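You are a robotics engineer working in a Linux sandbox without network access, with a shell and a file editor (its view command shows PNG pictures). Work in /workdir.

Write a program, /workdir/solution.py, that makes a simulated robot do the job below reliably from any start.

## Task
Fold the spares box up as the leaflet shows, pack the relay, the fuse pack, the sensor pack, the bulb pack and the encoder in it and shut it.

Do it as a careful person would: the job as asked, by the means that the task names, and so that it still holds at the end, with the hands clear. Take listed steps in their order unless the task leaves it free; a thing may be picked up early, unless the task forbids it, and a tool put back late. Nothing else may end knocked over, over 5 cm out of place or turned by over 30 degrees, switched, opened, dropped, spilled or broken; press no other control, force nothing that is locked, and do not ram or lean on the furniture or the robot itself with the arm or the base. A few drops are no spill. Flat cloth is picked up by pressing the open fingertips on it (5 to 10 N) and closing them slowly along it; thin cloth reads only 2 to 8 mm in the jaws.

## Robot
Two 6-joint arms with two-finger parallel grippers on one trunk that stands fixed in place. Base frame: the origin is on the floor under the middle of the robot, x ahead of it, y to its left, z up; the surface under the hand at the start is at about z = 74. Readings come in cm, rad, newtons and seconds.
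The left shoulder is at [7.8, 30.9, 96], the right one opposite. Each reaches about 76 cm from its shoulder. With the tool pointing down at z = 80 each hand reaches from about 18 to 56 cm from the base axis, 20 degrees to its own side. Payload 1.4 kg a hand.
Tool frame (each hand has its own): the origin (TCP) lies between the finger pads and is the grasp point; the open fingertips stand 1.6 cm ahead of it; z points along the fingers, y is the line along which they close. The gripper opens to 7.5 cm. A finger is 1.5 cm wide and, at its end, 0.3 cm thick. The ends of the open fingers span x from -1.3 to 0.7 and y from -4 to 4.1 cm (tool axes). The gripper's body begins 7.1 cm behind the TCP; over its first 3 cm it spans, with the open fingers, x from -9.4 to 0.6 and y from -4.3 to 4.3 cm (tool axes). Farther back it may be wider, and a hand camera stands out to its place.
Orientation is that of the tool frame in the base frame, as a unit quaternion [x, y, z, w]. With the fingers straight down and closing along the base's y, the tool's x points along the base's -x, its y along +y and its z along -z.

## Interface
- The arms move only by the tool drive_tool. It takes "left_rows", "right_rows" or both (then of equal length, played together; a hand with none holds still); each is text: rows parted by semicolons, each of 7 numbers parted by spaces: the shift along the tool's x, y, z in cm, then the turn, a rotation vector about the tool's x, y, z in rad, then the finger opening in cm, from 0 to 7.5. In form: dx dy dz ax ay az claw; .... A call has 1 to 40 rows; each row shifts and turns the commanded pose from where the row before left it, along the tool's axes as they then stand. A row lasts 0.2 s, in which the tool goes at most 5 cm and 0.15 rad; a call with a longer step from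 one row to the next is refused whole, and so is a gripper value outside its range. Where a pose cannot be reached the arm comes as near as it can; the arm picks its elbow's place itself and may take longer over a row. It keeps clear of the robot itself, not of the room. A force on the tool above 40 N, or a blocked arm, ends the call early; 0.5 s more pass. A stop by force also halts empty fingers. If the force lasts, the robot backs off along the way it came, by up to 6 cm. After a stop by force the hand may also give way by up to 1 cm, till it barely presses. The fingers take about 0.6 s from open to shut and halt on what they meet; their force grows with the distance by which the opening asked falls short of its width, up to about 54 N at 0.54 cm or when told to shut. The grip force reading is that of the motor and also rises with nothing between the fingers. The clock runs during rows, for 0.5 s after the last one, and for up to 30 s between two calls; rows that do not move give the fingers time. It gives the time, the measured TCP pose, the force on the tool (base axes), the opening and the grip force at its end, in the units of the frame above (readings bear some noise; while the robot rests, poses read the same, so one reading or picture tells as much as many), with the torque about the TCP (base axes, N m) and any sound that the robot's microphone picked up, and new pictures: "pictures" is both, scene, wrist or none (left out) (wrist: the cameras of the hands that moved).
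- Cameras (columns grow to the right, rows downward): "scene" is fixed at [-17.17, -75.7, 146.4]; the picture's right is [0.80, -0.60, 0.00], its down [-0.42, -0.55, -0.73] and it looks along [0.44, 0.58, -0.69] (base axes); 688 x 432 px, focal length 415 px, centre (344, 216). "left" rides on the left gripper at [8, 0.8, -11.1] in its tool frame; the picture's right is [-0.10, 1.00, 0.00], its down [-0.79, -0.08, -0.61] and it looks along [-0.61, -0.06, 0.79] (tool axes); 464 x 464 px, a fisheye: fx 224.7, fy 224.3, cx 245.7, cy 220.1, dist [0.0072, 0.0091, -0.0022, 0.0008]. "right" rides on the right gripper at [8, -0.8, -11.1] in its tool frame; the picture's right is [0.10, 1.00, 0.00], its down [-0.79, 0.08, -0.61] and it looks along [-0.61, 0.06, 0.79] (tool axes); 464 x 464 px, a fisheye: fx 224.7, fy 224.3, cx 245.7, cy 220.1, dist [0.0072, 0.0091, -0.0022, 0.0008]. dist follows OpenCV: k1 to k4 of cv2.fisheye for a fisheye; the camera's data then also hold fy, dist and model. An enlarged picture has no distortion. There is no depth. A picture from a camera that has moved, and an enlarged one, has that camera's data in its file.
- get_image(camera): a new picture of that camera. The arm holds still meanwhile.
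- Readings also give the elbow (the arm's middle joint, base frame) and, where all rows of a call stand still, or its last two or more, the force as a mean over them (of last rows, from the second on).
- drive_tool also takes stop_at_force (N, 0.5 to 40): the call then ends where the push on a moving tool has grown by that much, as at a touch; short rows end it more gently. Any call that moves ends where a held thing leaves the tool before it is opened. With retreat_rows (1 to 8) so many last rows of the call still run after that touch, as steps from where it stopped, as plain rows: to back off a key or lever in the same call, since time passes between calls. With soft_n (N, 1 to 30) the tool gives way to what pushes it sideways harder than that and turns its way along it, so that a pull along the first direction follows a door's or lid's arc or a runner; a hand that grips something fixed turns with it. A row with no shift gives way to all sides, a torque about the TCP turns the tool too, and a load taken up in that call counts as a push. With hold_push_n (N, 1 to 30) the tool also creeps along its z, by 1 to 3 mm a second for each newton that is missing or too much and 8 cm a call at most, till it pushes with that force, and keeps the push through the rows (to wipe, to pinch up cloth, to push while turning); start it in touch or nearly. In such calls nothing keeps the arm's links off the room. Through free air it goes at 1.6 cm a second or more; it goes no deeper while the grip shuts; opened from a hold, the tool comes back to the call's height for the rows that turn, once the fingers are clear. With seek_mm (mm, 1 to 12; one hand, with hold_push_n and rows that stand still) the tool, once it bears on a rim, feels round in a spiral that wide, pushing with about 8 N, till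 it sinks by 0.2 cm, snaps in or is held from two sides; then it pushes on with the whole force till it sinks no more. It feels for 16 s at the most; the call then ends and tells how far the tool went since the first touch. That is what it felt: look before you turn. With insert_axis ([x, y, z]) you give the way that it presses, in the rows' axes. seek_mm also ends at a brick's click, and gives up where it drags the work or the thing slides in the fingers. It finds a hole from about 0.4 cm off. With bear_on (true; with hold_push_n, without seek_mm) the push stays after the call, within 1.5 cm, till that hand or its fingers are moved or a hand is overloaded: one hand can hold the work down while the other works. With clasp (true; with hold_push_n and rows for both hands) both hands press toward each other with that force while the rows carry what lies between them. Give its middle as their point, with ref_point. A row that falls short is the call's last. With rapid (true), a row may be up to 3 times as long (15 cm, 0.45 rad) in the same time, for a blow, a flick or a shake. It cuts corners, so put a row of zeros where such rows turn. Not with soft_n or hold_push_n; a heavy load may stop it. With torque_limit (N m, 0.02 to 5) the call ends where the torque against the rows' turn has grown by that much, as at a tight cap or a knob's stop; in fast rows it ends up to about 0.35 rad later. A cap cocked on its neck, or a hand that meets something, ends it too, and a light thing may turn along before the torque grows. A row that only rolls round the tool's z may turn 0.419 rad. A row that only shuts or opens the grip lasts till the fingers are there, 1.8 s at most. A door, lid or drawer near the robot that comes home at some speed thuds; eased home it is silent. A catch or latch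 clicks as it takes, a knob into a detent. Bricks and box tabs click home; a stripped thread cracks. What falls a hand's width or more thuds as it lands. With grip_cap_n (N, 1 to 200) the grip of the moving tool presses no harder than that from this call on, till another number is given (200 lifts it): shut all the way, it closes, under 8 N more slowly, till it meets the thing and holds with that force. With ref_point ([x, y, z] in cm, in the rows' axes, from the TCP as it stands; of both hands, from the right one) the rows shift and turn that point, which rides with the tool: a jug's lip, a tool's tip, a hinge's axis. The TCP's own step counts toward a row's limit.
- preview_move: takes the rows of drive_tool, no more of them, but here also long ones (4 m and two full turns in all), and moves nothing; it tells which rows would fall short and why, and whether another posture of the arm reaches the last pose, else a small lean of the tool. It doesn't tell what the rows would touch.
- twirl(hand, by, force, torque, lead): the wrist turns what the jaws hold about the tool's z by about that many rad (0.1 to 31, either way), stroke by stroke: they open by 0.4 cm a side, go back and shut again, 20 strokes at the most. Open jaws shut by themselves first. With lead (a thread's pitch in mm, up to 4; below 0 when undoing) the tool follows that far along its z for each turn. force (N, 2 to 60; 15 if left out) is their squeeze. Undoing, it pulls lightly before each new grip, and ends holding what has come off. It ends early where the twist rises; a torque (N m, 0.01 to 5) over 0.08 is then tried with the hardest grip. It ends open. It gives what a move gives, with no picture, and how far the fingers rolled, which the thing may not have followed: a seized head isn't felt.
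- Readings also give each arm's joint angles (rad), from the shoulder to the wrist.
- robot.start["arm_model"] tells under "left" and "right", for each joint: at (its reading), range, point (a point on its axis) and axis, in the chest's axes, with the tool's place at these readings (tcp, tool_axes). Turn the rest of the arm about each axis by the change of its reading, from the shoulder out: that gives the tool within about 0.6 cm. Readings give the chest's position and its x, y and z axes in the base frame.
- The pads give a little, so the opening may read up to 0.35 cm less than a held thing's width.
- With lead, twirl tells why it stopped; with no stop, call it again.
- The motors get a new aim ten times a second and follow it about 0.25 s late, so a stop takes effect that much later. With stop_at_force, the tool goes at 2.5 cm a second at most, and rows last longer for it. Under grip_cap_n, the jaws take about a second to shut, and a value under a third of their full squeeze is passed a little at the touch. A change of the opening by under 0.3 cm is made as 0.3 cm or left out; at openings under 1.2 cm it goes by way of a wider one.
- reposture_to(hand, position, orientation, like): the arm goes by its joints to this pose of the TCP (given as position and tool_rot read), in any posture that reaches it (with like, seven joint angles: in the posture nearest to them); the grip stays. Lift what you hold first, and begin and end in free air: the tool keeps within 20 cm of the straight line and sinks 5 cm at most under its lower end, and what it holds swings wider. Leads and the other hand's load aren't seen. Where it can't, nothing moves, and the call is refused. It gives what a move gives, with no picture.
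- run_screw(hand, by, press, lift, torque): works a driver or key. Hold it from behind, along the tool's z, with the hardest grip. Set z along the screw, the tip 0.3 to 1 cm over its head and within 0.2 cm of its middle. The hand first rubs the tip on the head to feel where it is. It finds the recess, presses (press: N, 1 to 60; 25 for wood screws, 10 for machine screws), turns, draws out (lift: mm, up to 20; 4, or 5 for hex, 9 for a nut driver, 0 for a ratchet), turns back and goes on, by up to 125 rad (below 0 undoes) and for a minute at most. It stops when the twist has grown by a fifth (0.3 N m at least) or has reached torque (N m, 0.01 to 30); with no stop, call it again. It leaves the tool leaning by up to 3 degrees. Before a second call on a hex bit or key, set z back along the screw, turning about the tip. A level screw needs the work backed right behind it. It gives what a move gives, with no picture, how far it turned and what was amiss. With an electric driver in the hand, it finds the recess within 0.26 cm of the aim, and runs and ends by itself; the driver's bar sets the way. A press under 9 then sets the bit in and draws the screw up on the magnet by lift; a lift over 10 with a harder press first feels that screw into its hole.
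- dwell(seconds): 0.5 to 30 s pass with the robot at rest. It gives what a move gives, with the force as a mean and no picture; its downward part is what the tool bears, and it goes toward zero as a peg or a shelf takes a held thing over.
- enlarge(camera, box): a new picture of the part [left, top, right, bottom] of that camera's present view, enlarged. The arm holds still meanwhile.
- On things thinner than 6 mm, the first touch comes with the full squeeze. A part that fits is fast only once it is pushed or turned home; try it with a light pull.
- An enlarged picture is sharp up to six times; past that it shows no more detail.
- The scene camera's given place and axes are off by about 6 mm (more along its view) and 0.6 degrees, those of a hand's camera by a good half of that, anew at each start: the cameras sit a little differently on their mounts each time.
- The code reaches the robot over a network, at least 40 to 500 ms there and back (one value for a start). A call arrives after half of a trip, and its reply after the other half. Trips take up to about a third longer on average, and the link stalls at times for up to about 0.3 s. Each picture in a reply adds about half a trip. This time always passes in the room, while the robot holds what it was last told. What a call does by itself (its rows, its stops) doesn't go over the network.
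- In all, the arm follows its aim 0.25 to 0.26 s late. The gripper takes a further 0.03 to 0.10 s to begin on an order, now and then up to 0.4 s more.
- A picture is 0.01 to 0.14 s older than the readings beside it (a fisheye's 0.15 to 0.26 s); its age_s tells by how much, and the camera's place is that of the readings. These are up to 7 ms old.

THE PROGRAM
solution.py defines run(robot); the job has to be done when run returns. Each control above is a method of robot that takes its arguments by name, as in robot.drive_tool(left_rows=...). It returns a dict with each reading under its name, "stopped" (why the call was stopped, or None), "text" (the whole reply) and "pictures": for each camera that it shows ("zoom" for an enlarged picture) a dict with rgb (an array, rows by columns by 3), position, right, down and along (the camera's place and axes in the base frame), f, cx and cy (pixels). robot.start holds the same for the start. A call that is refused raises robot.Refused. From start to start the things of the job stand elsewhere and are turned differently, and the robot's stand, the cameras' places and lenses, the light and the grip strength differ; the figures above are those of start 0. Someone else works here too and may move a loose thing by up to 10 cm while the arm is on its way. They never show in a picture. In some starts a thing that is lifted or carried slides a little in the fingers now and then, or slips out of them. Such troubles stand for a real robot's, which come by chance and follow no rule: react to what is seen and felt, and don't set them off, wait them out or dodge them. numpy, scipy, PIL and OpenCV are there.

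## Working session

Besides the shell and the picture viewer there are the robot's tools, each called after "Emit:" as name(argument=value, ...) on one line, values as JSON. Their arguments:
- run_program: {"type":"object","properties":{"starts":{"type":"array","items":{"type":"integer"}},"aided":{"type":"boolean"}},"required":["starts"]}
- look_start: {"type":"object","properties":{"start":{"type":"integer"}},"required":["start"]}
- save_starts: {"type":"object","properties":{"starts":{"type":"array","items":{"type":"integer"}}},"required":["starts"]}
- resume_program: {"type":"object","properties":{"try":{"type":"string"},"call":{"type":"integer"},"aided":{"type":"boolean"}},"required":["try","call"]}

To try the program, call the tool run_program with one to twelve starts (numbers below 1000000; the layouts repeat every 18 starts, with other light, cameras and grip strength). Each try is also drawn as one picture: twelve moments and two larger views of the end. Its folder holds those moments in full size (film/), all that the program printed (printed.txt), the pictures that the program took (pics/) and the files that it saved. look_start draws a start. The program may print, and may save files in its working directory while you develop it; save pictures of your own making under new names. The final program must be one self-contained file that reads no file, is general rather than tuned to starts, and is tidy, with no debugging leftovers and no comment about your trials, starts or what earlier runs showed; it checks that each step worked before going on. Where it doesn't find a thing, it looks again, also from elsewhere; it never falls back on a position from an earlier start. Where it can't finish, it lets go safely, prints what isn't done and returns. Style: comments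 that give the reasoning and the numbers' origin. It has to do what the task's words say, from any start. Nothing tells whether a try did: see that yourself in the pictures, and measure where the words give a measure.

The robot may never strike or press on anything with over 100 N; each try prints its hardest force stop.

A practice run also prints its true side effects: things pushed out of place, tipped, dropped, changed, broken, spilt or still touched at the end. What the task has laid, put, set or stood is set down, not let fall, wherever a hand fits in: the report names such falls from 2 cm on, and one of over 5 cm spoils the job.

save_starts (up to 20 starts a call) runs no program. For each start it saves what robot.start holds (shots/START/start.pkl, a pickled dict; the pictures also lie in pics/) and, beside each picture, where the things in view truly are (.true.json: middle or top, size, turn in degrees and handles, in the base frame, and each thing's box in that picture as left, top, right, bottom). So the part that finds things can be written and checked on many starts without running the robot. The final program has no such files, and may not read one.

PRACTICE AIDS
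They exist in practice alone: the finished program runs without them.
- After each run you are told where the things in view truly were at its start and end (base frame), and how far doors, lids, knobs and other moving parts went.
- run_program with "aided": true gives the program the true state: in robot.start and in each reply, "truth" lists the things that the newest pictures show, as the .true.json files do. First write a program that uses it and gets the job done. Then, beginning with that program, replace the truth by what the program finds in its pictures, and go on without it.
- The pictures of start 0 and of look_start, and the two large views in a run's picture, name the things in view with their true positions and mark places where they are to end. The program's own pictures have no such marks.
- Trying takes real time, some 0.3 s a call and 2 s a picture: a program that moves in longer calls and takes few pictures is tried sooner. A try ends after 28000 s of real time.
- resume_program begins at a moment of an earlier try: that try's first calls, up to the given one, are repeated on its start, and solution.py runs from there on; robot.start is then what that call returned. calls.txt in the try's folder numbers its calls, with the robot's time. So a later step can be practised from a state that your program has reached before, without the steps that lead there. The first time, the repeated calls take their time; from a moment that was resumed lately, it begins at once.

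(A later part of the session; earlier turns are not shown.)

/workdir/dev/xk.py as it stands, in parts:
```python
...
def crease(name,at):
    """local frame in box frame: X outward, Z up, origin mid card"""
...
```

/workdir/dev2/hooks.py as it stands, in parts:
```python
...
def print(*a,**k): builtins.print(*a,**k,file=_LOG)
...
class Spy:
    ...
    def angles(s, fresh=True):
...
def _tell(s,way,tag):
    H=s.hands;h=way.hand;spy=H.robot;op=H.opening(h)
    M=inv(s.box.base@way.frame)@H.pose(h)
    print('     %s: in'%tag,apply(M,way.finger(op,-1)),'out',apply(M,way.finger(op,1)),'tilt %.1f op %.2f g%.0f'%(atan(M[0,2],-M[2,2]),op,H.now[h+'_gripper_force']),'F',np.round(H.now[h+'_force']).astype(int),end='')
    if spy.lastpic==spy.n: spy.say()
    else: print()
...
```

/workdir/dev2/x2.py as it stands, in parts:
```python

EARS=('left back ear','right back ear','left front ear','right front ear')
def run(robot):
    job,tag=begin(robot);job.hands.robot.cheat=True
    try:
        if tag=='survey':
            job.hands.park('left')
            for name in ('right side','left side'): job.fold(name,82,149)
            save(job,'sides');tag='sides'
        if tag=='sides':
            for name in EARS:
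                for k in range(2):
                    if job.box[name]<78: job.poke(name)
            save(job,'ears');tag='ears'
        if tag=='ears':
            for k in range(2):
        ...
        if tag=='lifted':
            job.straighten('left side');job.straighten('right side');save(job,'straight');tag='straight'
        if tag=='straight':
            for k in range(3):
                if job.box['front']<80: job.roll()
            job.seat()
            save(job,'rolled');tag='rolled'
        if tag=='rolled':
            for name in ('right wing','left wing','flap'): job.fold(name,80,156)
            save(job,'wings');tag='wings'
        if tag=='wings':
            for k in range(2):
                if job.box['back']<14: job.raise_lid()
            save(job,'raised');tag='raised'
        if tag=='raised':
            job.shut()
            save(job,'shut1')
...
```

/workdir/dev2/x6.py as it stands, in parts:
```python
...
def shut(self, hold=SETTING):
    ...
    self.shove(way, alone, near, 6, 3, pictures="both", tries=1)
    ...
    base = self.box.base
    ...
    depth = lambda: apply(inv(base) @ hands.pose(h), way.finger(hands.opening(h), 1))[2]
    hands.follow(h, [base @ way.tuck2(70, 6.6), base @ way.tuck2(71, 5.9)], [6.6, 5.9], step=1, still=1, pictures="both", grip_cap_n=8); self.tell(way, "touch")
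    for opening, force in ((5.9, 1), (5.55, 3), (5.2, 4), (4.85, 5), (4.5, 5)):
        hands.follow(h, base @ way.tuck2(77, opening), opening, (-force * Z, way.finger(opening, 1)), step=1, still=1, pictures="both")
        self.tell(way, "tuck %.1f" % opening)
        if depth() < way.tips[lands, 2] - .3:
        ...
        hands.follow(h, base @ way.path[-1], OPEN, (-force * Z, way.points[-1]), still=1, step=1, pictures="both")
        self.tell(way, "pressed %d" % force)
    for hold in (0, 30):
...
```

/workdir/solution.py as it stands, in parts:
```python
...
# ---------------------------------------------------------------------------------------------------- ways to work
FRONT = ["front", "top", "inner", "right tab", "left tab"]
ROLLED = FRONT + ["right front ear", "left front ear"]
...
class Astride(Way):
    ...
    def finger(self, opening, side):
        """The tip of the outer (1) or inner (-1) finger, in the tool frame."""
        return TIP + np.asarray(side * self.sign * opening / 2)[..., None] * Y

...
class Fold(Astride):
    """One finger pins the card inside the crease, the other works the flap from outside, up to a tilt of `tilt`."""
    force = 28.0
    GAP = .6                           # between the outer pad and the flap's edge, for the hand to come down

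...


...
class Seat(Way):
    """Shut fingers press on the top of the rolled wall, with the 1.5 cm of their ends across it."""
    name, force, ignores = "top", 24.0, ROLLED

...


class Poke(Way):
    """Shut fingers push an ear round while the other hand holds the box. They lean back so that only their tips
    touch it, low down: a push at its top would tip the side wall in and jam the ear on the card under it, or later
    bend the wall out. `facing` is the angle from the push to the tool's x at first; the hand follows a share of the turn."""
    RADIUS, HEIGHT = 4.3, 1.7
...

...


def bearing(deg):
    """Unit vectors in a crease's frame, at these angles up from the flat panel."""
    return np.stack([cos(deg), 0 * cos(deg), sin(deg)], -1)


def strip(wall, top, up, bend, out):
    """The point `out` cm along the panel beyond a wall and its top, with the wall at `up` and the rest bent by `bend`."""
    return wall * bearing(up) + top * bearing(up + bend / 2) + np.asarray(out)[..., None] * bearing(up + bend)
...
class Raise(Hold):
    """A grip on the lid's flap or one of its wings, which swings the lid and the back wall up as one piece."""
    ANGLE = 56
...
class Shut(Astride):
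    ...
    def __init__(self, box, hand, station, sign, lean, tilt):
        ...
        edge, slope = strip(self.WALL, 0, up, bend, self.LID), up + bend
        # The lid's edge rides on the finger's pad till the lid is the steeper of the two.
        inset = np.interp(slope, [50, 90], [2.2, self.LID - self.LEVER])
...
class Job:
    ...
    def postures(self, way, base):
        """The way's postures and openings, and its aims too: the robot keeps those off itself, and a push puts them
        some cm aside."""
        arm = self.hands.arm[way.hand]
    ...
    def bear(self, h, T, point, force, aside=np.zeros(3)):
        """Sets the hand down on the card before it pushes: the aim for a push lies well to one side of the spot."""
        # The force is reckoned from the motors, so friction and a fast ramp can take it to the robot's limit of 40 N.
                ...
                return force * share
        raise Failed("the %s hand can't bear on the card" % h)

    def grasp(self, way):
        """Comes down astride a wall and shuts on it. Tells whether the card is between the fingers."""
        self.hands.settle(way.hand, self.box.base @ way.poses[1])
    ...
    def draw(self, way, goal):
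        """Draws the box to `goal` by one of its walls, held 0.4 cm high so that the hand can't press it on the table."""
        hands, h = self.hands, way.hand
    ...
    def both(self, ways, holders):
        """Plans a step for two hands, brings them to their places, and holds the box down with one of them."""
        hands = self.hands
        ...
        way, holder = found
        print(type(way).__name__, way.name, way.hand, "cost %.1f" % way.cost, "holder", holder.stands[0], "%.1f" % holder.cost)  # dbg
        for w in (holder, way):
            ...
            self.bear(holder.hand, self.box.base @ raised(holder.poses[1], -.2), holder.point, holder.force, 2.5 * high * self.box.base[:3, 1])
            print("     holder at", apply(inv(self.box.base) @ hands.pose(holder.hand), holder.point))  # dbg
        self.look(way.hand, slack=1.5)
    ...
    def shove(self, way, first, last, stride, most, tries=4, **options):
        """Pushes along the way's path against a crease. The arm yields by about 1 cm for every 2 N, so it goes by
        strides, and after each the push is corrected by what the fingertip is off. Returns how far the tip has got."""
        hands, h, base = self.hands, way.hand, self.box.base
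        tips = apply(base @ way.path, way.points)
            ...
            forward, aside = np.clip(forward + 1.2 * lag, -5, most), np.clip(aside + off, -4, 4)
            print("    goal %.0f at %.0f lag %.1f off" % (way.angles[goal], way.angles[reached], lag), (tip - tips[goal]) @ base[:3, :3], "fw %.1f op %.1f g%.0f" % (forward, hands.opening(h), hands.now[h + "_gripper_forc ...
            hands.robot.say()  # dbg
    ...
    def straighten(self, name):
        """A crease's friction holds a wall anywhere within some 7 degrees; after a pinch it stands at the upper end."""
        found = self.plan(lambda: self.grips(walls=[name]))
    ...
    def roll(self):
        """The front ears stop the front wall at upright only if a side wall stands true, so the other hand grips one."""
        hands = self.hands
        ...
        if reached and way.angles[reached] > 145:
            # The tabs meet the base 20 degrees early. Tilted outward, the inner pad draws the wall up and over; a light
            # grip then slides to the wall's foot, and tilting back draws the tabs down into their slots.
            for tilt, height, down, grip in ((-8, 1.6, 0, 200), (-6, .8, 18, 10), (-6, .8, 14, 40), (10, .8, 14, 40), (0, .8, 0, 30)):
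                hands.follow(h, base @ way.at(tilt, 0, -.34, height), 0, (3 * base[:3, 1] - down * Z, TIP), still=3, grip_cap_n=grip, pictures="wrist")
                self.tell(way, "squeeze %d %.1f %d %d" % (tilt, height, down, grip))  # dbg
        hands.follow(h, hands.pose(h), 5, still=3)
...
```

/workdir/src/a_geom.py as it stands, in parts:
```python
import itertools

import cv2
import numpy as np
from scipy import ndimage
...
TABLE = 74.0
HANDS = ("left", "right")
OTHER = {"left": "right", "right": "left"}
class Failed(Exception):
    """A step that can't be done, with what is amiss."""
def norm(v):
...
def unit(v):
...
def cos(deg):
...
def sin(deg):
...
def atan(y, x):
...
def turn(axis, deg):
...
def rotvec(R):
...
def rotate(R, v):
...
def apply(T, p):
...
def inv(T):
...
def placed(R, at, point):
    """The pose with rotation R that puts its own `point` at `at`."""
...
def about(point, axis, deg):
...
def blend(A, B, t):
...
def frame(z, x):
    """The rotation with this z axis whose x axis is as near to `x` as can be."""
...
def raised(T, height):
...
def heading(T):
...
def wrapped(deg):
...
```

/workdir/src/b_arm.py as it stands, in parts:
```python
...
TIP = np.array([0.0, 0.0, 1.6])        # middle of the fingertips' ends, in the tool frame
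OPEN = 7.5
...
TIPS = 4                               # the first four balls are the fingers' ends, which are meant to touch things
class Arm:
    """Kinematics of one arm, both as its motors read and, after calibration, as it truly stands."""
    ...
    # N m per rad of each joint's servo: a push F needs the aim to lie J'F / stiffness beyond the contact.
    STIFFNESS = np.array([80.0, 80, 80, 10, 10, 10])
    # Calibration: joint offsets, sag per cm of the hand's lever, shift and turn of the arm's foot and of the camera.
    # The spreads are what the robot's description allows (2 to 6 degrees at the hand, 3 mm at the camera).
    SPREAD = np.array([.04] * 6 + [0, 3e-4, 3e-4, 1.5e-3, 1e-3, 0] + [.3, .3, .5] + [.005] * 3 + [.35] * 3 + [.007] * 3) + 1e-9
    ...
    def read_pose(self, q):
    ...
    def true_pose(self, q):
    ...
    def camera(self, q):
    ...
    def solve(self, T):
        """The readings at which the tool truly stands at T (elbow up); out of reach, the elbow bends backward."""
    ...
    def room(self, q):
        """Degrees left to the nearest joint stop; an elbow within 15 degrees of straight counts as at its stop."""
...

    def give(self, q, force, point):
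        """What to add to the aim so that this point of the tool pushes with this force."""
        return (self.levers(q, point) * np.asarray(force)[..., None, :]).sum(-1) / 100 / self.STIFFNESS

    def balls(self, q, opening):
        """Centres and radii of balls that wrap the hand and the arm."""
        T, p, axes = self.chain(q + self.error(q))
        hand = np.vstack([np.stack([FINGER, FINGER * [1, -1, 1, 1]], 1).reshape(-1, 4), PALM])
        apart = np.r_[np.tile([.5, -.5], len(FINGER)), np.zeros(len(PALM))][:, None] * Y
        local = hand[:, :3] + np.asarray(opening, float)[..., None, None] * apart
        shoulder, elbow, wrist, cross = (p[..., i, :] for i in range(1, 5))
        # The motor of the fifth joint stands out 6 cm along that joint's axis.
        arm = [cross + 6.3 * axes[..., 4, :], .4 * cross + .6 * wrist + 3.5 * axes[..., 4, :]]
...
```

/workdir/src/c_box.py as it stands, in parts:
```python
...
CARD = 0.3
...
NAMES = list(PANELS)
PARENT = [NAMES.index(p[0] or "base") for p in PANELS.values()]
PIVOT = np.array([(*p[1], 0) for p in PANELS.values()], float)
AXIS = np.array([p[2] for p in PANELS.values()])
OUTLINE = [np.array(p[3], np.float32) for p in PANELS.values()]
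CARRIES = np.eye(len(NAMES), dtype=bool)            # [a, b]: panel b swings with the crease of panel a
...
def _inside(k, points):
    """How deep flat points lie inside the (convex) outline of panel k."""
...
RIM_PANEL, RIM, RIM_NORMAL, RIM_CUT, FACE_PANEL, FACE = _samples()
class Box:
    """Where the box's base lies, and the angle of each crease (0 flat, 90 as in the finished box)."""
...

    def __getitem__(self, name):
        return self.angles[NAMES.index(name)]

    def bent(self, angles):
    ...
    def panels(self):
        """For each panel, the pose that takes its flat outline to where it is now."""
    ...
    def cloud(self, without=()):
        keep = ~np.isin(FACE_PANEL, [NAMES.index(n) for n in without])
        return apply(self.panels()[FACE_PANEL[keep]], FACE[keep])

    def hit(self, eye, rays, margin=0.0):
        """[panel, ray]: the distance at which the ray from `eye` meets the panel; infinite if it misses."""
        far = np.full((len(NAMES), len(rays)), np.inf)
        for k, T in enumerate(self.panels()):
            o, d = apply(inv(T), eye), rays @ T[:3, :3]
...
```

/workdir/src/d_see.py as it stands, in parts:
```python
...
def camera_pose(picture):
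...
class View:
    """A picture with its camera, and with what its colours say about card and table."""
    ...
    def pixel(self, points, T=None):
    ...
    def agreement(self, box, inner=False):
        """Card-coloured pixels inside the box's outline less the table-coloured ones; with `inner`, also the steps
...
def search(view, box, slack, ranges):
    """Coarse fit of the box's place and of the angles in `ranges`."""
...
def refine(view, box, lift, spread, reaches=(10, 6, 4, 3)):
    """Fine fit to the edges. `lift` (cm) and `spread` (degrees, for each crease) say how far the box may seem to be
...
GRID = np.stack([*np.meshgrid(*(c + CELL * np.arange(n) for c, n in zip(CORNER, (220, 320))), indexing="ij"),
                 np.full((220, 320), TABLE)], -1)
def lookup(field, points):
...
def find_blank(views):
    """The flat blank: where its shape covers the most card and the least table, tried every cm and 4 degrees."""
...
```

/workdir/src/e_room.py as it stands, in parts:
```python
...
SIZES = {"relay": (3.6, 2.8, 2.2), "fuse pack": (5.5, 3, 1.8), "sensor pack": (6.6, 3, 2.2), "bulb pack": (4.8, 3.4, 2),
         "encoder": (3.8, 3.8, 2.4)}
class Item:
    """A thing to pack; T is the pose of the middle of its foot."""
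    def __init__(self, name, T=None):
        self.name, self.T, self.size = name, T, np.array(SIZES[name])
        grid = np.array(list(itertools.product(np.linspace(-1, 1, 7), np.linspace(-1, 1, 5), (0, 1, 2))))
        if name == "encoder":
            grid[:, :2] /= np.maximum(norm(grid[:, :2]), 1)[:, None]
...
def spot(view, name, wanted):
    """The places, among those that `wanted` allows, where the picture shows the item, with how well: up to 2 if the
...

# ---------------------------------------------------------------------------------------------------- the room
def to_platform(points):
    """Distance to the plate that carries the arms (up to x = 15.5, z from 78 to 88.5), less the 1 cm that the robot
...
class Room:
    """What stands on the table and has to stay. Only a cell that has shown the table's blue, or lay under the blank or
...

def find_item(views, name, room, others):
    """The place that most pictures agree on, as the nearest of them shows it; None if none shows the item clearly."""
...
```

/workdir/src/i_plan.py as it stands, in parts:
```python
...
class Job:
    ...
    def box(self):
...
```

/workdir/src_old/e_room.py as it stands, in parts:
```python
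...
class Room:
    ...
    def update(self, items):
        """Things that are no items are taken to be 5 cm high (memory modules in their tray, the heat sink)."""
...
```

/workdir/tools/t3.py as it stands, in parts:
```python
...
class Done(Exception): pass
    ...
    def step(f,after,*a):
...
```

View /workdir/pics/a.png

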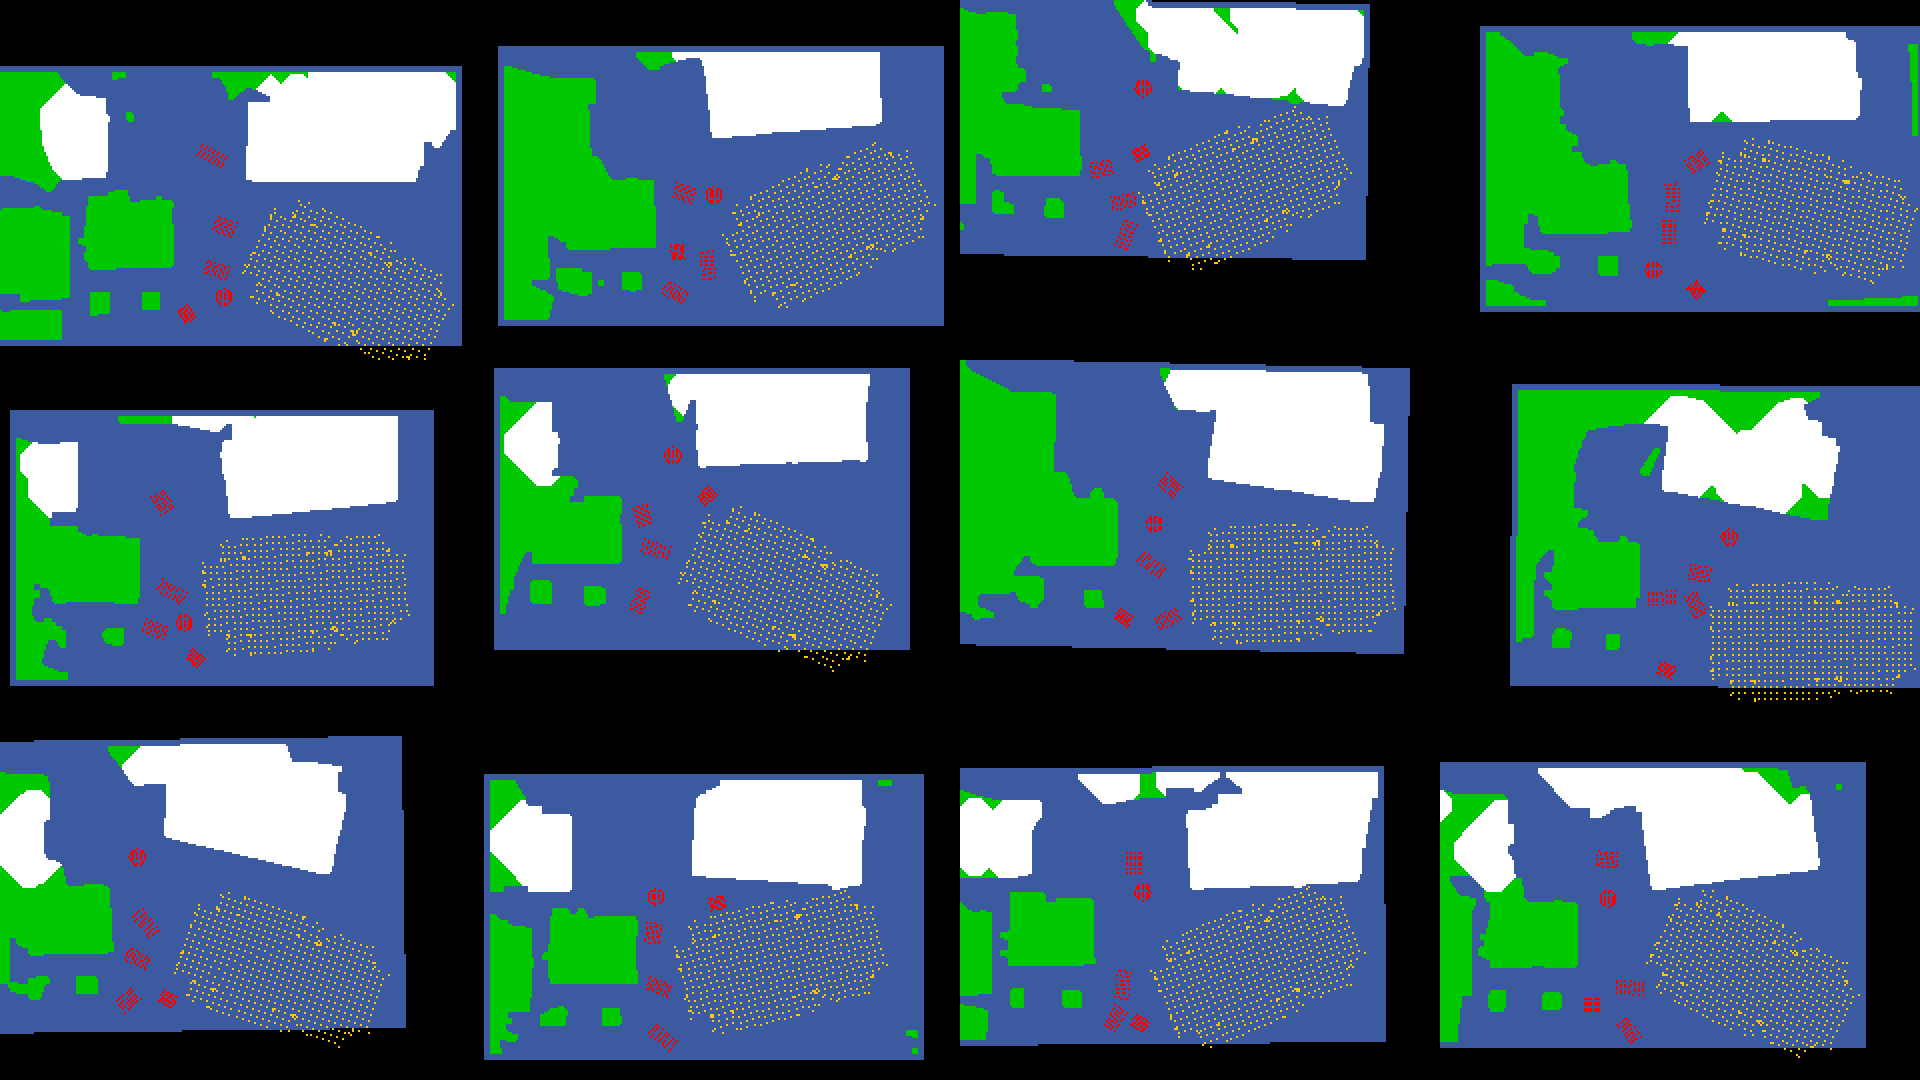

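```bash
cd /workdir && python3 - <<'E'
s=open('src/a_geom.py').read()
s=s.replace("import itertools\n","import itertools\nimport re\nfrom collections import Counter, namedtuple\n")
open('src/a_geom.py','w').write(s)

s=open('src/b_arm.py').read()
s=s.replace('''    STIFFNESS = np.array([80.0, 80, 80, 10, 10, 10])
''','''    STIFFNESS = np.array([80.0, 80, 80, 10, 10, 10])
    LEAD = 12.5                        # the robot takes an arm that stays some 15 cm from its aim for blocked
''')
a=s.index('    def give(');b=s.index('    def balls(')
s=s[:a]+'''    def give(self, q, force, point):
        """What to add to the aim so that this point of the tool pushes with this force, or as hard as LEAD allows."""
        levers = self.levers(q, point)
        lead = (levers * np.asarray(force)[..., None, :]).sum(-1) / 100 / self.STIFFNESS
        return lead / np.maximum(norm((levers * lead[..., None]).sum(-2)) / self.LEAD, 1)[..., None]

    def softness(self, q):
        """How far the aim lies from the fingertips for each newton that they push down with."""
        levers = self.levers(q, TIP)
        return norm((levers * levers[..., 2:] / 100 / self.STIFFNESS[:, None]).sum(-2))

'''+s[b:]
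open('src/b_arm.py','w').write(s)

s=open('src/c_box.py').read()
s=s.replace('''    def __getitem__(self, name):
        return self.angles[NAMES.index(name)]
''','''    def __getitem__(self, names):
        """The angle of a crease, or the sum for several that are parted by commas."""
        return sum(self.angles[NAMES.index(name)] for name in names.split(","))
''')
s=s.replace('''        return apply(self.panels()[FACE_PANEL[keep]], FACE[keep])
''','''        return apply(self.panels()[FACE_PANEL[keep]], FACE[keep])

    def flat(self):
        """The same box with its base exactly level on the table."""
        return Box(pose(turn(Z, heading(self.base)), [*self.base[:2, 3], TABLE + CARD / 2]), self.angles)
''')
open('src/c_box.py','w').write(s)

s=open('src/e_room.py').read()
s=s.lstrip('\n');s='\n\n'+s
a=s.index('def find_item')
s=s[:a].rstrip('\n')+'\n'
a=s.index('# ---------------------------------------------------------------------------------------------------- the room')
s=s[:a]+'''def find_item(views, name, wanted, least):
    """The place that most pictures agree on, as the nearest of them shows it; None if none fits better than `least`."""
    found = [f for view in views for f in spot(view, name, wanted) if f[0] > least]
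    if not found:
        return None
    places = np.array([T[:3, 3] for _, _, T in found])
    near = cdist(places, places) < 2.5
    group = near[(near @ [quality + .1 - least for quality, _, _ in found]).argmax()]
    return max(itertools.compress(found, group), key=lambda f: f[1] * (f[0] - 1))[2]


'''+s[a:]
s=s.replace('''        self.name, self.T, self.size = name, T, np.array(SIZES[name])
''','''        self.name, self.T, self.size = name, T, np.array(SIZES[name])
        self.bother = 1.2              # what a plan pays for having to carry this item out of its way
''')
open('src/e_room.py','w').write(s)
s=open('src/d_see.py').read().rstrip('\n')+'\n'
open('src/d_see.py','w').write('\n'+s)
E
cat > src/f_hands.py <<'E'


# ---------------------------------------------------------------------------------------------------- moving
# Where an idle hand waits (joint angles): folded up high on its own side, pointing down and away from the work.
PARKED = {"left": np.array([.5, -.2, 1.7, 1.2, 0, 0]), "right": np.array([-.9, -.2, 1.7, 1.2, 0, 0])}
NOTHING = np.zeros((0, 3))


class Hands:
    """Drives the arms, by aims for their joints, and keeps them off the room, the box, the items and each other."""

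    def __init__(self, robot):
        self.robot, self.now = robot, dict(robot.start)
        self.arm = {h: Arm(robot.start, h) for h in HANDS}
        self.aim = {h: self.joints(h) for h in HANDS}
        self.claw = {h: OPEN for h in HANDS}
        self.bias = {h: np.zeros(6) for h in HANDS}      # how far the joints rest short of their aims
        self.adrift = set(HANDS)                         # hands whose aim is known only roughly, as after a stop
        self.room = self.box = self.carrier = None       # `carrier` is the hand that has an item, if one has
        self.loose, self.clicks = [], 0                  # the items that lie about, and the clicks heard

    def call(self, name, **arguments):
        try:
            self.now.update(getattr(self.robot, name)(**arguments))
        except self.robot.Refused as refusal:
            raise Failed("the robot refused a move (%s)" % refusal) from None
        self.clicks += self.now["text"].count("click")

    def joints(self, h):
        return self.arm[h].joints(self.now[h + "_joint angles"])

    def pose(self, h):
        return self.arm[h].true_pose(self.joints(h))

    def opening(self, h):
        return self.now[h + "_opening"]

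    def litter(self, but=None):
        return np.vstack([NOTHING] + [item.cloud() for item in self.loose if item is not but])

    def play(self, h, postures, claws=None, lead=0, step=4.0, still=0, repairs=2, pictures="none", **options):
        """Goes through the postures, with the aim `lead` beyond each, by at most `step` cm a row, and stays for `still`
        rows more. Returns why the robot stopped short, if it did."""
        arm, aims = self.arm[h], np.reshape(postures + lead, (-1, 6))
        claws = np.broadcast_to(np.clip(self.claw[h] if claws is None else claws, 0, OPEN), len(aims))
        path = [np.r_[self.aim[h], self.claw[h]]]
        for goal in np.c_[np.clip(aims, arm.low + .02, arm.high - .02), claws]:
            T = arm.read_pose(np.linspace(path[-1], goal, 11)[:, :6])
            D = inv(T[:-1]) @ T[1:]
            count = 10 * max(norm(D[:, :3, 3]).max() / step, norm(rotvec(D[:, :3, :3])).max() / min(.14, step * .06))
            path += list(np.linspace(path[-1], goal, int(count) + 2)[1:])
        path = np.array(path + path[-1:] * still)
        for first in range(0, len(path) - 1, 40):
            part = path[first:first + 41]
            T = arm.read_pose(part[:, :6])
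            D = inv(T[:-1]) @ T[1:]
            rows = ";".join(" ".join("%.6f" % v for v in row) for row in np.c_[D[:, :3, 3], rotvec(D[:, :3, :3]), part[1:, 6]])
            self.call("drive_tool", **{h + "_rows": rows}, **options, pictures=pictures if first + 41 >= len(path) else "none")
            self.aim[h], self.claw[h], why = part[-1, :6], part[-1, 6], self.now["stopped"]
            if why:
                row = re.search(r"row (\d+)", why)
                rest = path[first + min(int(row[1]) if row else 40, len(part) - 1):]
                self.stopped(h, rest[0, 6], repairs)
                # The robot also stops whenever card that pressed on the pads comes free, as it does in folding.
                if "held thing" in why and self.carrier != h and repairs:
                    return self.play(h, rest[:, :6], rest[:, 6], step=step, repairs=repairs - 1, pictures=pictures, **options)
                return why
            if "out of reach" in self.now["text"]:
                self.aim[h] = self.joints(h) + np.broadcast_to(lead, aims.shape)[-1]
                self.adrift.add(h)
                return "out of reach"
        return None

    def stopped(self, h, claw, repairs):
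        """After a stop the robot aims both hands where they stand, so one that holds the box down needs its push anew."""
        other, aim = OTHER[h], self.aim[OTHER[h]]
        self.aim, self.claw[h], self.adrift = {k: self.joints(k) for k in HANDS}, claw, set(HANDS)
        if repairs and norm(aim - self.aim[other]) > .1:
            self.play(other, aim, step=1.2, repairs=0)

    def follow(self, h, poses, claws=None, push=None, **options):
        """Goes through true tool poses. `push` is (force, point of the tool) for the hand to bear on something."""
        q = self.arm[h].solve(np.asarray(poses))
        return self.play(h, q, claws, self.bias[h] + (self.arm[h].give(q, *push) if push else 0), **options)

    def settle(self, h, T, claw=None, within=.25, **options):
        """Goes straight to T in free air, and aims off by what sag and friction leave, till the fingertips are there."""
        here = self.pose(h)
        stopped = self.follow(h, blend(here, T, np.linspace(0, 1, int(norm(T[:3, 3] - here[:3, 3]) / 2.5) + 2)[1:]), claw, **options)
        for _ in range(2):
            if stopped or norm(apply(self.pose(h), TIP) - apply(T, TIP)) < within:
                break
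            self.bias[h] = np.clip(self.bias[h] + self.arm[h].solve(T) - self.joints(h), -.06, .06)
            stopped = self.follow(h, T)
        if stopped:
            raise Failed("the %s hand did not get to the work (%s)" % (h, stopped))

    def resync(self, h):
        """Rows are steps from the robot's own aim, so in free air that aim is set anew wherever it may differ from ours."""
        if h in self.adrift:
            aim = self.joints(h)
            try:
                self.call("reposture_to", hand=h, position=self.now[h + "_position"], orientation=self.now[h + "_tool_rot"],
                          like=self.now[h + "_joint angles"])
            except Failed:                 # refused right beside the robot's own body; the rough aim will do to get away
                return
            self.aim[h] = aim
            self.adrift.discard(h)

    def wait(self, seconds):
        self.call("dwell", seconds=seconds)

    def clearance(self, h, q, opening, cloud, other=None, tips=True):
        """The least gap (cm) between the arm at each posture and the table, the room, `cloud` and the other arm at the
        posture `other`. Without `tips`, the fingers' ends may touch the table."""
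        c, r = self.arm[h].balls(q, opening)
        counts = np.where(tips | (np.arange(len(r)) >= TIPS), 0, np.inf)
        gap = np.minimum(self.room.gap(c), c[..., 2] - TABLE + counts)
        if len(cloud):
            gap = np.minimum(gap, cKDTree(cloud).query(c, distance_upper_bound=15)[0])
        if other is not None:
            c2, r2 = self.arm[OTHER[h]].balls(other, self.claw[OTHER[h]])
            gap = np.minimum(gap, (cdist(c.reshape(-1, 3), c2) - r2).min(-1).reshape(gap.shape) - 1)
        return (gap - r).min(-1)

    def route(self, h, goal, claw):
        """A way through the joints' space, straight if that is free, else over ever higher ends; and whether it will do."""
        arm, start, cloud = self.arm[h], self.joints(h), np.vstack([self.box.cloud(), self.litter()])
        lifted = lambda q, by: np.clip(arm.solve(raised(arm.true_pose(q), by)), np.r_[arm.low[:2], .5, arm.low[3:]] + .08, arm.high - .08)
        gap = lambda q: self.clearance(h, q, max(claw, self.opening(h)), cloud, self.joints(OTHER[h]))
        ways = [[goal]] + [[lifted(start, a), lifted(goal, b), goal] for a in (4, 9, 15) for b in (4, 9, 15)]
        folded = lambda q: np.r_[q[0], PARKED[h][1:5], q[5]]
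        ways += [[lifted(start, 9), *via, lifted(goal, 9), goal]
                 for via in ([folded(goal)], [folded(start)], [folded(start), folded(goal)], [PARKED[h]])]
        best, worst, ends = None, -np.inf, gap(np.array([start, goal]))
        for way in ways:
            q = np.vstack([np.linspace(a, b, 16) for a, b in zip([start] + way, way)])
            # Near its ends a way can't be freer than they are; from there it should gain room quickly, up to 3 cm,
            # or 5 cm for an item, which stands out of the fingers.
            tip = apply(arm.read_pose(q), TIP)
            wanted = np.minimum(ends[0] + .2 * norm(tip - tip[0]), ends[1] + .2 * norm(tip - tip[-1]))
            short = (gap(q) - np.minimum(wanted, 5 if self.carrier == h else 3)).min()
            if short > worst:
                best, worst = way, short
            if worst > -.3:
                break
        return best, worst > -2 and ends[1] > -.5

    def travel(self, h, goal, claw=None, alone=False, **options):
        """Takes the hand through free air to these joint angles. Unless `alone`, the other hand may be sent away."""
        claw = self.claw[h] if claw is None else claw
        for _ in range(2):
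            self.resync(h)
            way, free = self.route(h, goal, claw)
            if not free and not alone:
                self.park(OTHER[h], alone=True)
                way, free = self.route(h, goal, claw)
            if not free:
                raise Failed("there is no free way for the %s hand" % h)
            if self.play(h, np.array(way), claw, self.bias[h], step=4.8, **options) not in (None, "out of reach"):
                raise Failed("the %s hand was stopped on its way" % h)
            if norm(self.joints(h) - goal) < .15:
                return
            self.adrift.add(h)
        raise Failed("the %s hand did not get to its place" % h)

    def park(self, h, alone=False):
        if norm(self.joints(h) - PARKED[h]) > .2:
            self.travel(h, PARKED[h], alone=alone)

    def withdraw(self):
        """From wherever a step broke off, each hand stops pushing, sets down what it carries, lets go and draws back."""
        for h in HANDS:
            if self.carrier == h and self.opening(h) > 1:
                T = self.pose(h)
                self.follow(h, raised(T, TABLE + .6 - apply(T, TIP)[2]), step=1, stop_at_force=10)
            if self.carrier == h or self.clearance(h, self.joints(h), self.opening(h), np.vstack([self.box.cloud(), self.litter()])) < 1.5:
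                self.play(h, self.joints(h), lead=self.bias[h], step=2)
                self.play(h, self.aim[h], self.opening(h) + 2.5, still=2)
                back = self.pose(h) @ pose(p=-3 * Z)
                q = self.arm[h].solve(np.array([raised(back, up) for up in (0, 4, 8)]))
                self.play(h, np.vstack([self.joints(h), q[self.arm[h].room(q) > -5]]), lead=self.bias[h], step=2)
        self.carrier = None

    def picture(self, camera):
        """A hand's picture is up to 0.26 s older than the readings, so it is taken after a row of rest."""
        if camera in HANDS:
            self.play(camera, self.aim[camera], pictures="wrist")
        if camera not in HANDS or self.now["stopped"]:
            self.call("get_image", camera=camera)
        picture = self.now["pictures"][camera]
        balls = [self.arm[h].balls(self.joints(h), self.opening(h)) for h in HANDS]
        return View(picture, self.arm[camera].camera(self.joints(camera)) if camera in HANDS else camera_pose(picture),
                    np.vstack([c for c, _ in balls]), np.concatenate([r + (.5 if h == camera else 2) for h, (_, r) in zip(HANDS, balls)]))

    def viewpoints(self, h, points, near, far, count=4000):
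        """Postures at which the hand's camera is `near` to `far` cm from these points, and how many of them it sees."""
        arm, random = self.arm[h], np.random.default_rng(0)
        along = unit(np.c_[random.uniform(-1.3, 1.3, (count, 2)), -np.ones(count)])
        R = frame(along, random.normal(size=(count, 3)))
        eye = points.mean(0) - along * random.uniform(near, far, (count, 1))
        # The fingers hide the picture's lower middle, so the points are put 12 degrees above its centre.
        q = arm.solve(pose(R @ turn(X, -12), eye) @ inv(arm.mount))
        q = q[arm.room(q) > 10]
        q = q[self.clearance(h, q, OPEN, self.box.cloud(), PARKED[OTHER[h]]) > 5] if len(q) else q
        d = unit(apply(inv(arm.camera(q))[:, None], points))
        return q, ((abs(d[..., :2]).max(-1) < sin(50)) & (d[..., 2] > .4) & (d[..., 1] < .35)).mean(1)

    def vantage(self, points, eye, used=()):
        """Takes a camera to where it sees the points from near `eye`, but not from where it has been `used` already.
        Returns its hand."""
        choices = []
        for h in HANDS:
            q, share = self.viewpoints(h, points, 20, 38)
            eyes = self.arm[h].camera(q)[:, :3, 3]
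            cost = norm(eyes - eye) / 5 + 6 * (1 - share) + .5 * norm(q - self.joints(h)) + sum(5 * (norm(eyes - e) < 9) for e in used)
            choices += [(cost.min(), h, q[cost.argmin()])] if len(q) else []
        if not choices:
            return None
        _, h, q = min(choices, key=lambda choice: choice[0])
        self.park(OTHER[h])
        self.travel(h, q, OPEN)
        return h
E
cat > src/g_survey.py <<'E'


# ---------------------------------------------------------------------------------------------------- the survey
STIFF = np.full(len(NAMES), .01)       # a spread for creases that are known to be flat


def calibrate(arms, blank, shots):
    """Fits both arms' calibrations and the flat blank's place to the edge points of all shots (hand, joints, view,
    points). Returns the blank."""
    def misses(x):
        arms["left"].cal, arms["right"].cal = x[:48].reshape(2, 24) * Arm.SPREAD
        base = blank.moved(*x[48:]).base
        pixels = [((view.pixel(apply(base, flat), arms[h].camera(q)) - seen) * n).sum(1) for h, q, view, (_, flat, n, seen) in shots]
        # As in refine(), a point counts as good to 2 pixels. The blank may shift by some 2 cm against the scene's picture.
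        return np.r_[np.concatenate(pixels) / 2, x[:48], x[48:] / [2, 2, 4]]

    x = least_squares(misses, np.r_[arms["left"].cal / Arm.SPREAD, arms["right"].cal / Arm.SPREAD, 0, 0, 0], max_nfev=6).x
    misses(x)
    for h, q, view, _ in shots:
        view.T = arms[h].camera(q)
    return blank.moved(*x[48:])


def overview(hands):
    """The scene's picture, and the blank as it shows it. If the blank is hidden, the hands move up and aside first."""
    for _ in range(2):
        views = [hands.picture(camera) for camera in ("scene", *HANDS)]
        blank, score = find_blank(views)
        if score > 300:                    # a quarter of the blank's 1200 square cm
            return views[0], refine(views[0], search(views[0], blank, 3, {}), 1, STIFF)[0].flat()
        for h in HANDS:
            hands.resync(h)
            hands.play(h, PARKED[h])
    raise Failed("the blank is not in sight")


def tour(hands, h, scene, shots):
    """Adds to the shots the blank as this hand sees it from eight postures that are as unlike each other as can be.
    The left hand looks at the blank's front half, which is nearer to it."""
    hands.park(OTHER[h])
    chart = RIM[::10] if h == "right" else RIM[::10] * (1, .6, 1)
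    places, share = hands.viewpoints(h, apply(hands.box.base, chart) + (h == "left") * 10 * Y, 24, 45, 8000)
    places = places[share >= min(.8, np.sort(share)[-30:].min(initial=1))]
    chosen = list(places[:1])
    for _ in range(min(7, len(places) - 1)):
        chosen.append(places[norm((places[:, None] - chosen) * [2, 2, 2, 1.5, 1.5, 1]).min(1).argmax()])
    for q in sorted(chosen, key=lambda q: q[5]):
        try:
            hands.travel(h, q)
        except Failed:                     # the other postures will do
            continue
        view = hands.picture(h)
        _, points, bad = refine(view, search(view, hands.box, 4, {}), 3, STIFF, (20, 12, 8, 5, 3))
        if points and len(points[0]) > 60 + bad:
            shots.append((h, hands.joints(h), view, points))
            hands.box = calibrate(hands.arm, hands.box, shots)
            hands.room = Room([scene] + [shot[2] for shot in shots], hands.box)


def survey(hands):
    """Finds the blank, and uses it as a chart on which each arm learns where its hand truly is: the motors' readings
    are off by up to 6 degrees. The same pictures give the map of the table. Returns those pictures."""
    for _ in range(3):
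        for arm in hands.arm.values():
            arm.cal = np.zeros(24)
        scene, blank = overview(hands)
        hands.box, hands.room, shots = blank, Room([scene], blank), []
        for h in ("right", "left"):
            tour(hands, h, scene, shots)
        # The chart is good only if nobody has moved it meanwhile.
        again = hands.picture("scene")
        later, points, bad = refine(again, search(again, blank, 10, {}), 1, STIFF)
        moved = points and len(points[0]) > 60 + bad and norm(apply(later.flat().base, RIM) - apply(blank.base, RIM)).mean() > 1.5
        if not moved and min(sum(shot[0] == h for shot in shots) for h in HANDS) >= 4:
            return [scene] + [shot[2] for shot in shots]
        hands.park("left")
    raise Failed("the hands' cameras can't make out the blank")
E
```

```text
(no output)
```

```bash
cd /workdir && python3 - <<'E'
s=open('src/g_survey.py').read()
a=s.index('        again = hands.picture("scene")');b=s.index('        if not moved')
s=s[:a]+'''        fits = [refine(view, search(view, blank, 10, {}), .05, STIFF) for view in (scene, hands.picture("scene"))]
        moved = (all(points and len(points[0]) > 60 + bad for _, points, bad in fits) and
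                 norm(apply(fits[0][0].base, RIM) - apply(fits[1][0].base, RIM)).mean() > 1.5)
'''+s[b:]
open('src/g_survey.py','w').write(s)
E
cat > src/h_ways.py <<'E'


# ---------------------------------------------------------------------------------------------------- ways to work
SIDES = ["right side", "left side"]
FRONT = ["front", "top", "inner", "right tab", "left tab"]
ROLLED = FRONT + ["right front ear", "left front ear"]
END = TIP - .3 * X                     # the middle of the shut fingers' end, which is 1.5 by 0.6 cm


class Way:
    """One way to do a step: the hand, and its key poses and openings in the frame of the box or item. The hand has to
    keep off the box but for the panels in `ignores`. It bears with `force`, or with `least` if it can't do more, on
    the points in `stands`, which need the table under them."""
    cost, force, least, stands, ignores = 0.0, 0.0, 0.0, np.zeros((1, 3)), []
    sweeps = []                        # angles that the creases pass, at which the box must not meet the hand that holds it
    shared = None                      # how many of the key poses that hand stays for, if not for all


def combinations(kind, *fixed, **choices):
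    """A way for each combination of the choices, which also serves as its key."""
    ways = []
    for values in itertools.product(*choices.values()):
        ways.append(kind(*fixed, **dict(zip(choices, values))))
        ways[-1].key = (kind.__name__, *values)
    return ways


def bearing(deg):
    """Unit vectors in a crease's frame, at these angles up from the flat panel."""
    return np.stack([cos(deg), 0 * cos(deg), sin(deg)], -1)


def strip(wall, top, up, bend, out):
    """The point `out` cm along the panel beyond a wall and its top, with the wall at `up` and the rest bent by `bend`."""
    return wall * bearing(up) + top * bearing(up + bend / 2) + out * bearing(up + bend)


class Astride(Way):
    """A hand astride a crease, `station` cm from its middle, closing across it. `sign` says which way round the hand
    is, and `lean` how far it leans along the crease. The crease's frame has x out along the flat panel and z up."""
    CHOICES = dict(hand=HANDS, sign=[1, -1], lean=[-30, -15, 0, 15, 30])

    def __init__(self, name, hand, station, sign, lean):
        self.name, self.hand, self.sign, self.lean, self.cost = name, hand, sign, lean, abs(lean) / 30
        k = NAMES.index(name)
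        out, along = np.cross(Z, AXIS[k]), station + 22 * ("wing" in name)
        self.frame = pose(np.column_stack([out, np.cross(Z, out), Z]), PIVOT[k] + abs(AXIS[k]) * along)

    def finger(self, opening, side):
        """The tip of the outer (1) or inner (-1) finger, in the tool frame."""
        return TIP + np.asarray(side * self.sign * opening / 2)[..., None] * Y

    def at(self, tilt, opening, x, z, side=-1):
        """The pose with that finger's tip at (x, z) of the crease's frame. A positive tilt raises the outer finger."""
        R = turn(Y, -np.asarray(tilt, float)) @ turn(X, self.lean) @ frame(-Z, self.sign * Y)
        place = np.asarray(x)[..., None] * X + (np.asarray(z)[..., None] + .5 * abs(sin(self.lean))) * Z
        return self.frame @ placed(R, place, self.finger(np.asarray(opening, float), side))


class Fold(Astride):
    """One finger pins the card inside the crease, the other works the flap from outside, up to a tilt of `tilt`.
    The two creases of the front wall's top bend as one."""
    force, least = 26.0, 20.0          # with less, the flap levers the pinned panel off the table
    GAP = .6                           # between the outer pad and the flap's edge, for the hand to come down
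    HOOKS = 27                         # the angle from which the flap's edge slides up a closing pad (friction 0.5)

    def __init__(self, box, name, hand, station, sign, lean, tilt):
        super().__init__(name, hand, station, sign, lean)
        self.creases, outer = ("top,inner", "inner") if name == "top" else (name, name)
        x = np.arange(3, 6, .02)
        self.length = x[_inside(NAMES.index(outer), apply(self.frame, x[:, None] * X)) > 0].max()
        self.angle, self.tilt = box[self.creases], tilt
        self.inset = min(5.6, OPEN - self.GAP - self.length * max(cos(self.angle), 0))
        self.cost += (49 - tilt) / 15 if self.angle < self.HOOKS else abs(42 - tilt) / 15
        # The last pose is for a look at the flap's inner face: from straight above, a standing flap is seen edge-on.
        self.openings = np.array([OPEN, OPEN, 3, OPEN, OPEN])
        self.poses = self.at([-2, -2, tilt, tilt, tilt / 2], self.openings, -self.inset, [max(self.length * sin(self.angle), 2) + 2.5, .15, .15, .15, 7])
        self.stands = apply(self.frame, [[-self.inset, 0, 0], [0, 0, 0]])
        self.ignores = list(itertools.compress(NAMES, CARRIES[NAMES.index(name)]))


class Hold(Astride):
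    """A grip on both faces of a standing wall, `height` cm up: to draw the box over the table, or to hold it down
    with that wall upright."""

    def __init__(self, name, hand, station, sign, lean, force=0.0, height=2.2):
        super().__init__(name, hand, station, sign, lean)
        self.openings, self.force, self.least = np.array([5, 5, 0]), force, .6 * force
        self.poses = self.at(0, 0, np.array([.8, .8, 0]) if name != "front" else -.34, np.array([6.5, height, height]))
        self.ignores, self.stands = ROLLED if name == "front" else [name], apply(self.frame, [[-1, 0, 0]]) * (force > 0)


class Press(Way):
    """Shut fingers that press on a spot by the lowest corner of their end, to pin the box while the other hand works.
    They lean out from the arm's foot and to one side, and are rolled from the middle of the wrist's range."""
    CHOICES = dict(hand=HANDS, lean=[-15, 0, 15, 30, 42], side=[-32, -16, 0, 16, 32], roll=[-90, -45, 0, 45, 90])

    def __init__(self, arms, base, force, spot, hand, lean, side, roll):
        self.hand, self.force, self.least, self.stands, self.openings = hand, force, .6 * force, np.array([spot]), np.zeros(2)
        self.ignores = ROLLED if spot[2] > 1 else []
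        self.out = base[:3, :3].T @ unit((apply(base, spot) - arms[hand].foot) * [1, 1, 0])
        R = turn(self.out, side) @ turn(np.cross(self.out, Z), lean) @ frame(-Z, -self.out) @ turn(Z, roll)
        self.point = END - np.clip(8 * R[2], -1, 1) * [.75, .3, 0]
        self.poses = placed(R, self.stands + [[0, 0, 6], [0, 0, 0]], self.point)
        # The nearer to the box's middle, the less the box tends to turn about the fingers.
        self.cost = norm(self.stands[0]) / 8 + np.hypot(lean, side) / 40


class Seat(Way):
    """Shut fingers press on the top of the rolled wall, with the 1.5 cm of their ends across it."""
    force, least, ignores = 24.0, 18.0, ROLLED

    def __init__(self, hand, station, sign, lean):
        self.hand, self.stands, self.openings, self.cost = hand, np.array([[station, -7.7, 4.95]]), np.zeros(2), abs(lean) / 20
        self.poses = placed(turn(Y, lean) @ frame(-Z, sign * Y), self.stands + [[0, 0, 5], [0, 0, 0]], END)


class Poke(Way):
    """Shut fingers push an ear round while the other hand holds the box. They lean back so that only their tips
    touch it, low down: a push at its top would tip the side wall in and jam the ear on the card under it, or later
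    bend the wall out. `facing` is the angle from the push to the tool's x at first; the hand follows a share of the turn."""
    RADIUS, HEIGHT = 4.3, 1.7

    def __init__(self, box, name, hand, facing, share):
        self.name, self.hand, self.ignores = name, hand, [name]
        side = PARENT[NAMES.index(name)]
        mirror = np.r_[np.sign(OUTLINE[NAMES.index(name)].mean(0)), 1]
        way = lambda deg: (cos(deg)[:, None] * Y - sin(deg)[:, None] * X) * mirror
        self.angles = e = np.arange(-27, 142, 3.0)
        ahead, off = way(e + 90), facing + (share - 1) * e
        # Over their last 3.2 cm the fingers widen by 1.3 cm on their backs and by 1.9 cm on the side of the tool's -x.
        lean = 5 + atan(np.hypot(1.3 * sin(off), 1.9 * np.minimum(cos(off), 0)), 3.2)
        R = turn(np.cross(ahead, Z), lean) @ frame(-Z, way(e + 90 + off))
        clear = CARD / 2 + np.hypot(.75 * cos(off), .3 * sin(off))
        tips = [9.65, 7.82, self.HEIGHT] * mirror + self.RADIUS * way(e) - clear[:, None] * ahead
        # On a side wall that leans out, the ear rises as it turns in; tips that got under it would lever the wall down.
        leaning = about(PIVOT[side], AXIS[side], np.clip(box.angles[side], 72, 90) - 92)
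        self.path, self.ahead = placed(R, apply(leaning, tips), END), rotate(leaning, ahead)
        self.claws, self.points = 0 * e, np.tile(END, (len(e), 1))
        self.pushes = np.interp(e, [-8, 15, 141], [0, 1, 2.5])[:, None] * self.ahead
        keys = self.path[np.searchsorted(e, [-27, 0, 30, 63, 100, 141])]
        self.poses = np.concatenate([raised(keys[:1], 6), keys, raised(keys[3:4], 6)])
        self.openings, self.cost = np.zeros(len(self.poses)), lean.mean() / 25


class Roll(Astride):
    """A fingertip gets under the raised edge of the front strip, pushes it up till the wall stands, and bends the inner
    wall over and down. The other finger then meets it from outside the front wall."""
    WALL, TOP, INNER, OVERLAP = 4.79, .68, 4.67, 1.47
    ignores, sweeps = FRONT, [{"front": 90, "top": half, "inner": half} for half in (15, 30, 45, 60)]

    def __init__(self, box, hand, station, sign, lean, tilt):
        super().__init__("front", hand, station, sign, lean)
        first, rise = np.clip(box["top,inner"], 0, 150), np.arange(np.clip(box["front"] - 6, 0, 84), 90, 3)
        self.angles = bend = np.r_[first + 0 * rise, np.linspace(first, 180, int((180 - first) / 3) + 1)]
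        up, self.bent = np.r_[rise, np.full(len(bend) - len(rise), 90)], len(rise)
        # The edge rides on the finger's back, which is 22 degrees steeper than the finger, till the strip is steeper still.
        edge, back = strip(self.WALL, self.TOP, up, bend, self.INNER), 112 + tilt
        tips = edge - self.OVERLAP * bearing(np.maximum(up + bend, back)) + .3 * bearing(np.maximum(up + np.minimum(bend, 120), back) - 90)
        tips[:, 2] = np.maximum(tips[:, 2], .35)
        tilts = np.maximum(np.interp(bend, [0, 60, 90, 160], [tilt, max(tilt, -42), -30, 0]) + up - 90, tilt)
        # The outer fingertip stays 1 cm below the front wall's top, and off the wall unless it is needed to push it up.
        claws = np.maximum((np.where(up < 90, .15, 1) - (tips * bearing(up - 90)).sum(1)) / np.maximum(sin(up - tilts), .3),
                           ((tips * bearing(up)).sum(1) - 3.8) / np.maximum(-cos(up - tilts), .1))
        self.claws = np.clip(claws, 0, np.where(bend > 90, OPEN, np.clip((tips[:, 2] - 2.5) / sin(-tilt), 0, OPEN)))
        self.path, self.points = self.at(tilts, self.claws, tips[:, 0], tips[:, 2]), self.finger(self.claws, -1)
        self.ahead = rotate(self.frame, bearing(up + bend + 90))
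        # While the edge rides on the finger, friction lifts it, and that needs a push along the strip.
        rising = (np.interp(up + bend, [first, first + 9], [-.5, 1.5])[:, None] * bearing(up + bend + 90) -
                  np.interp(up + bend, [back, back + 25], [4, 0])[:, None] * bearing(up + bend / 2))
        inward, down = (np.interp(bend, [0, 15, 45, 90, 135, 180], f) for f in ([1.5, 3.5, 2.5, 0, -2, -4], [0, 0, 1, 5, 6, 3]))
        self.pushes = rotate(self.frame, np.where(up[:, None] < 90, rising, -np.c_[inward, 0 * bend, down]))
        start = tips[0] + 1.5 * bearing(max(up[0] + first, 90) - 90)
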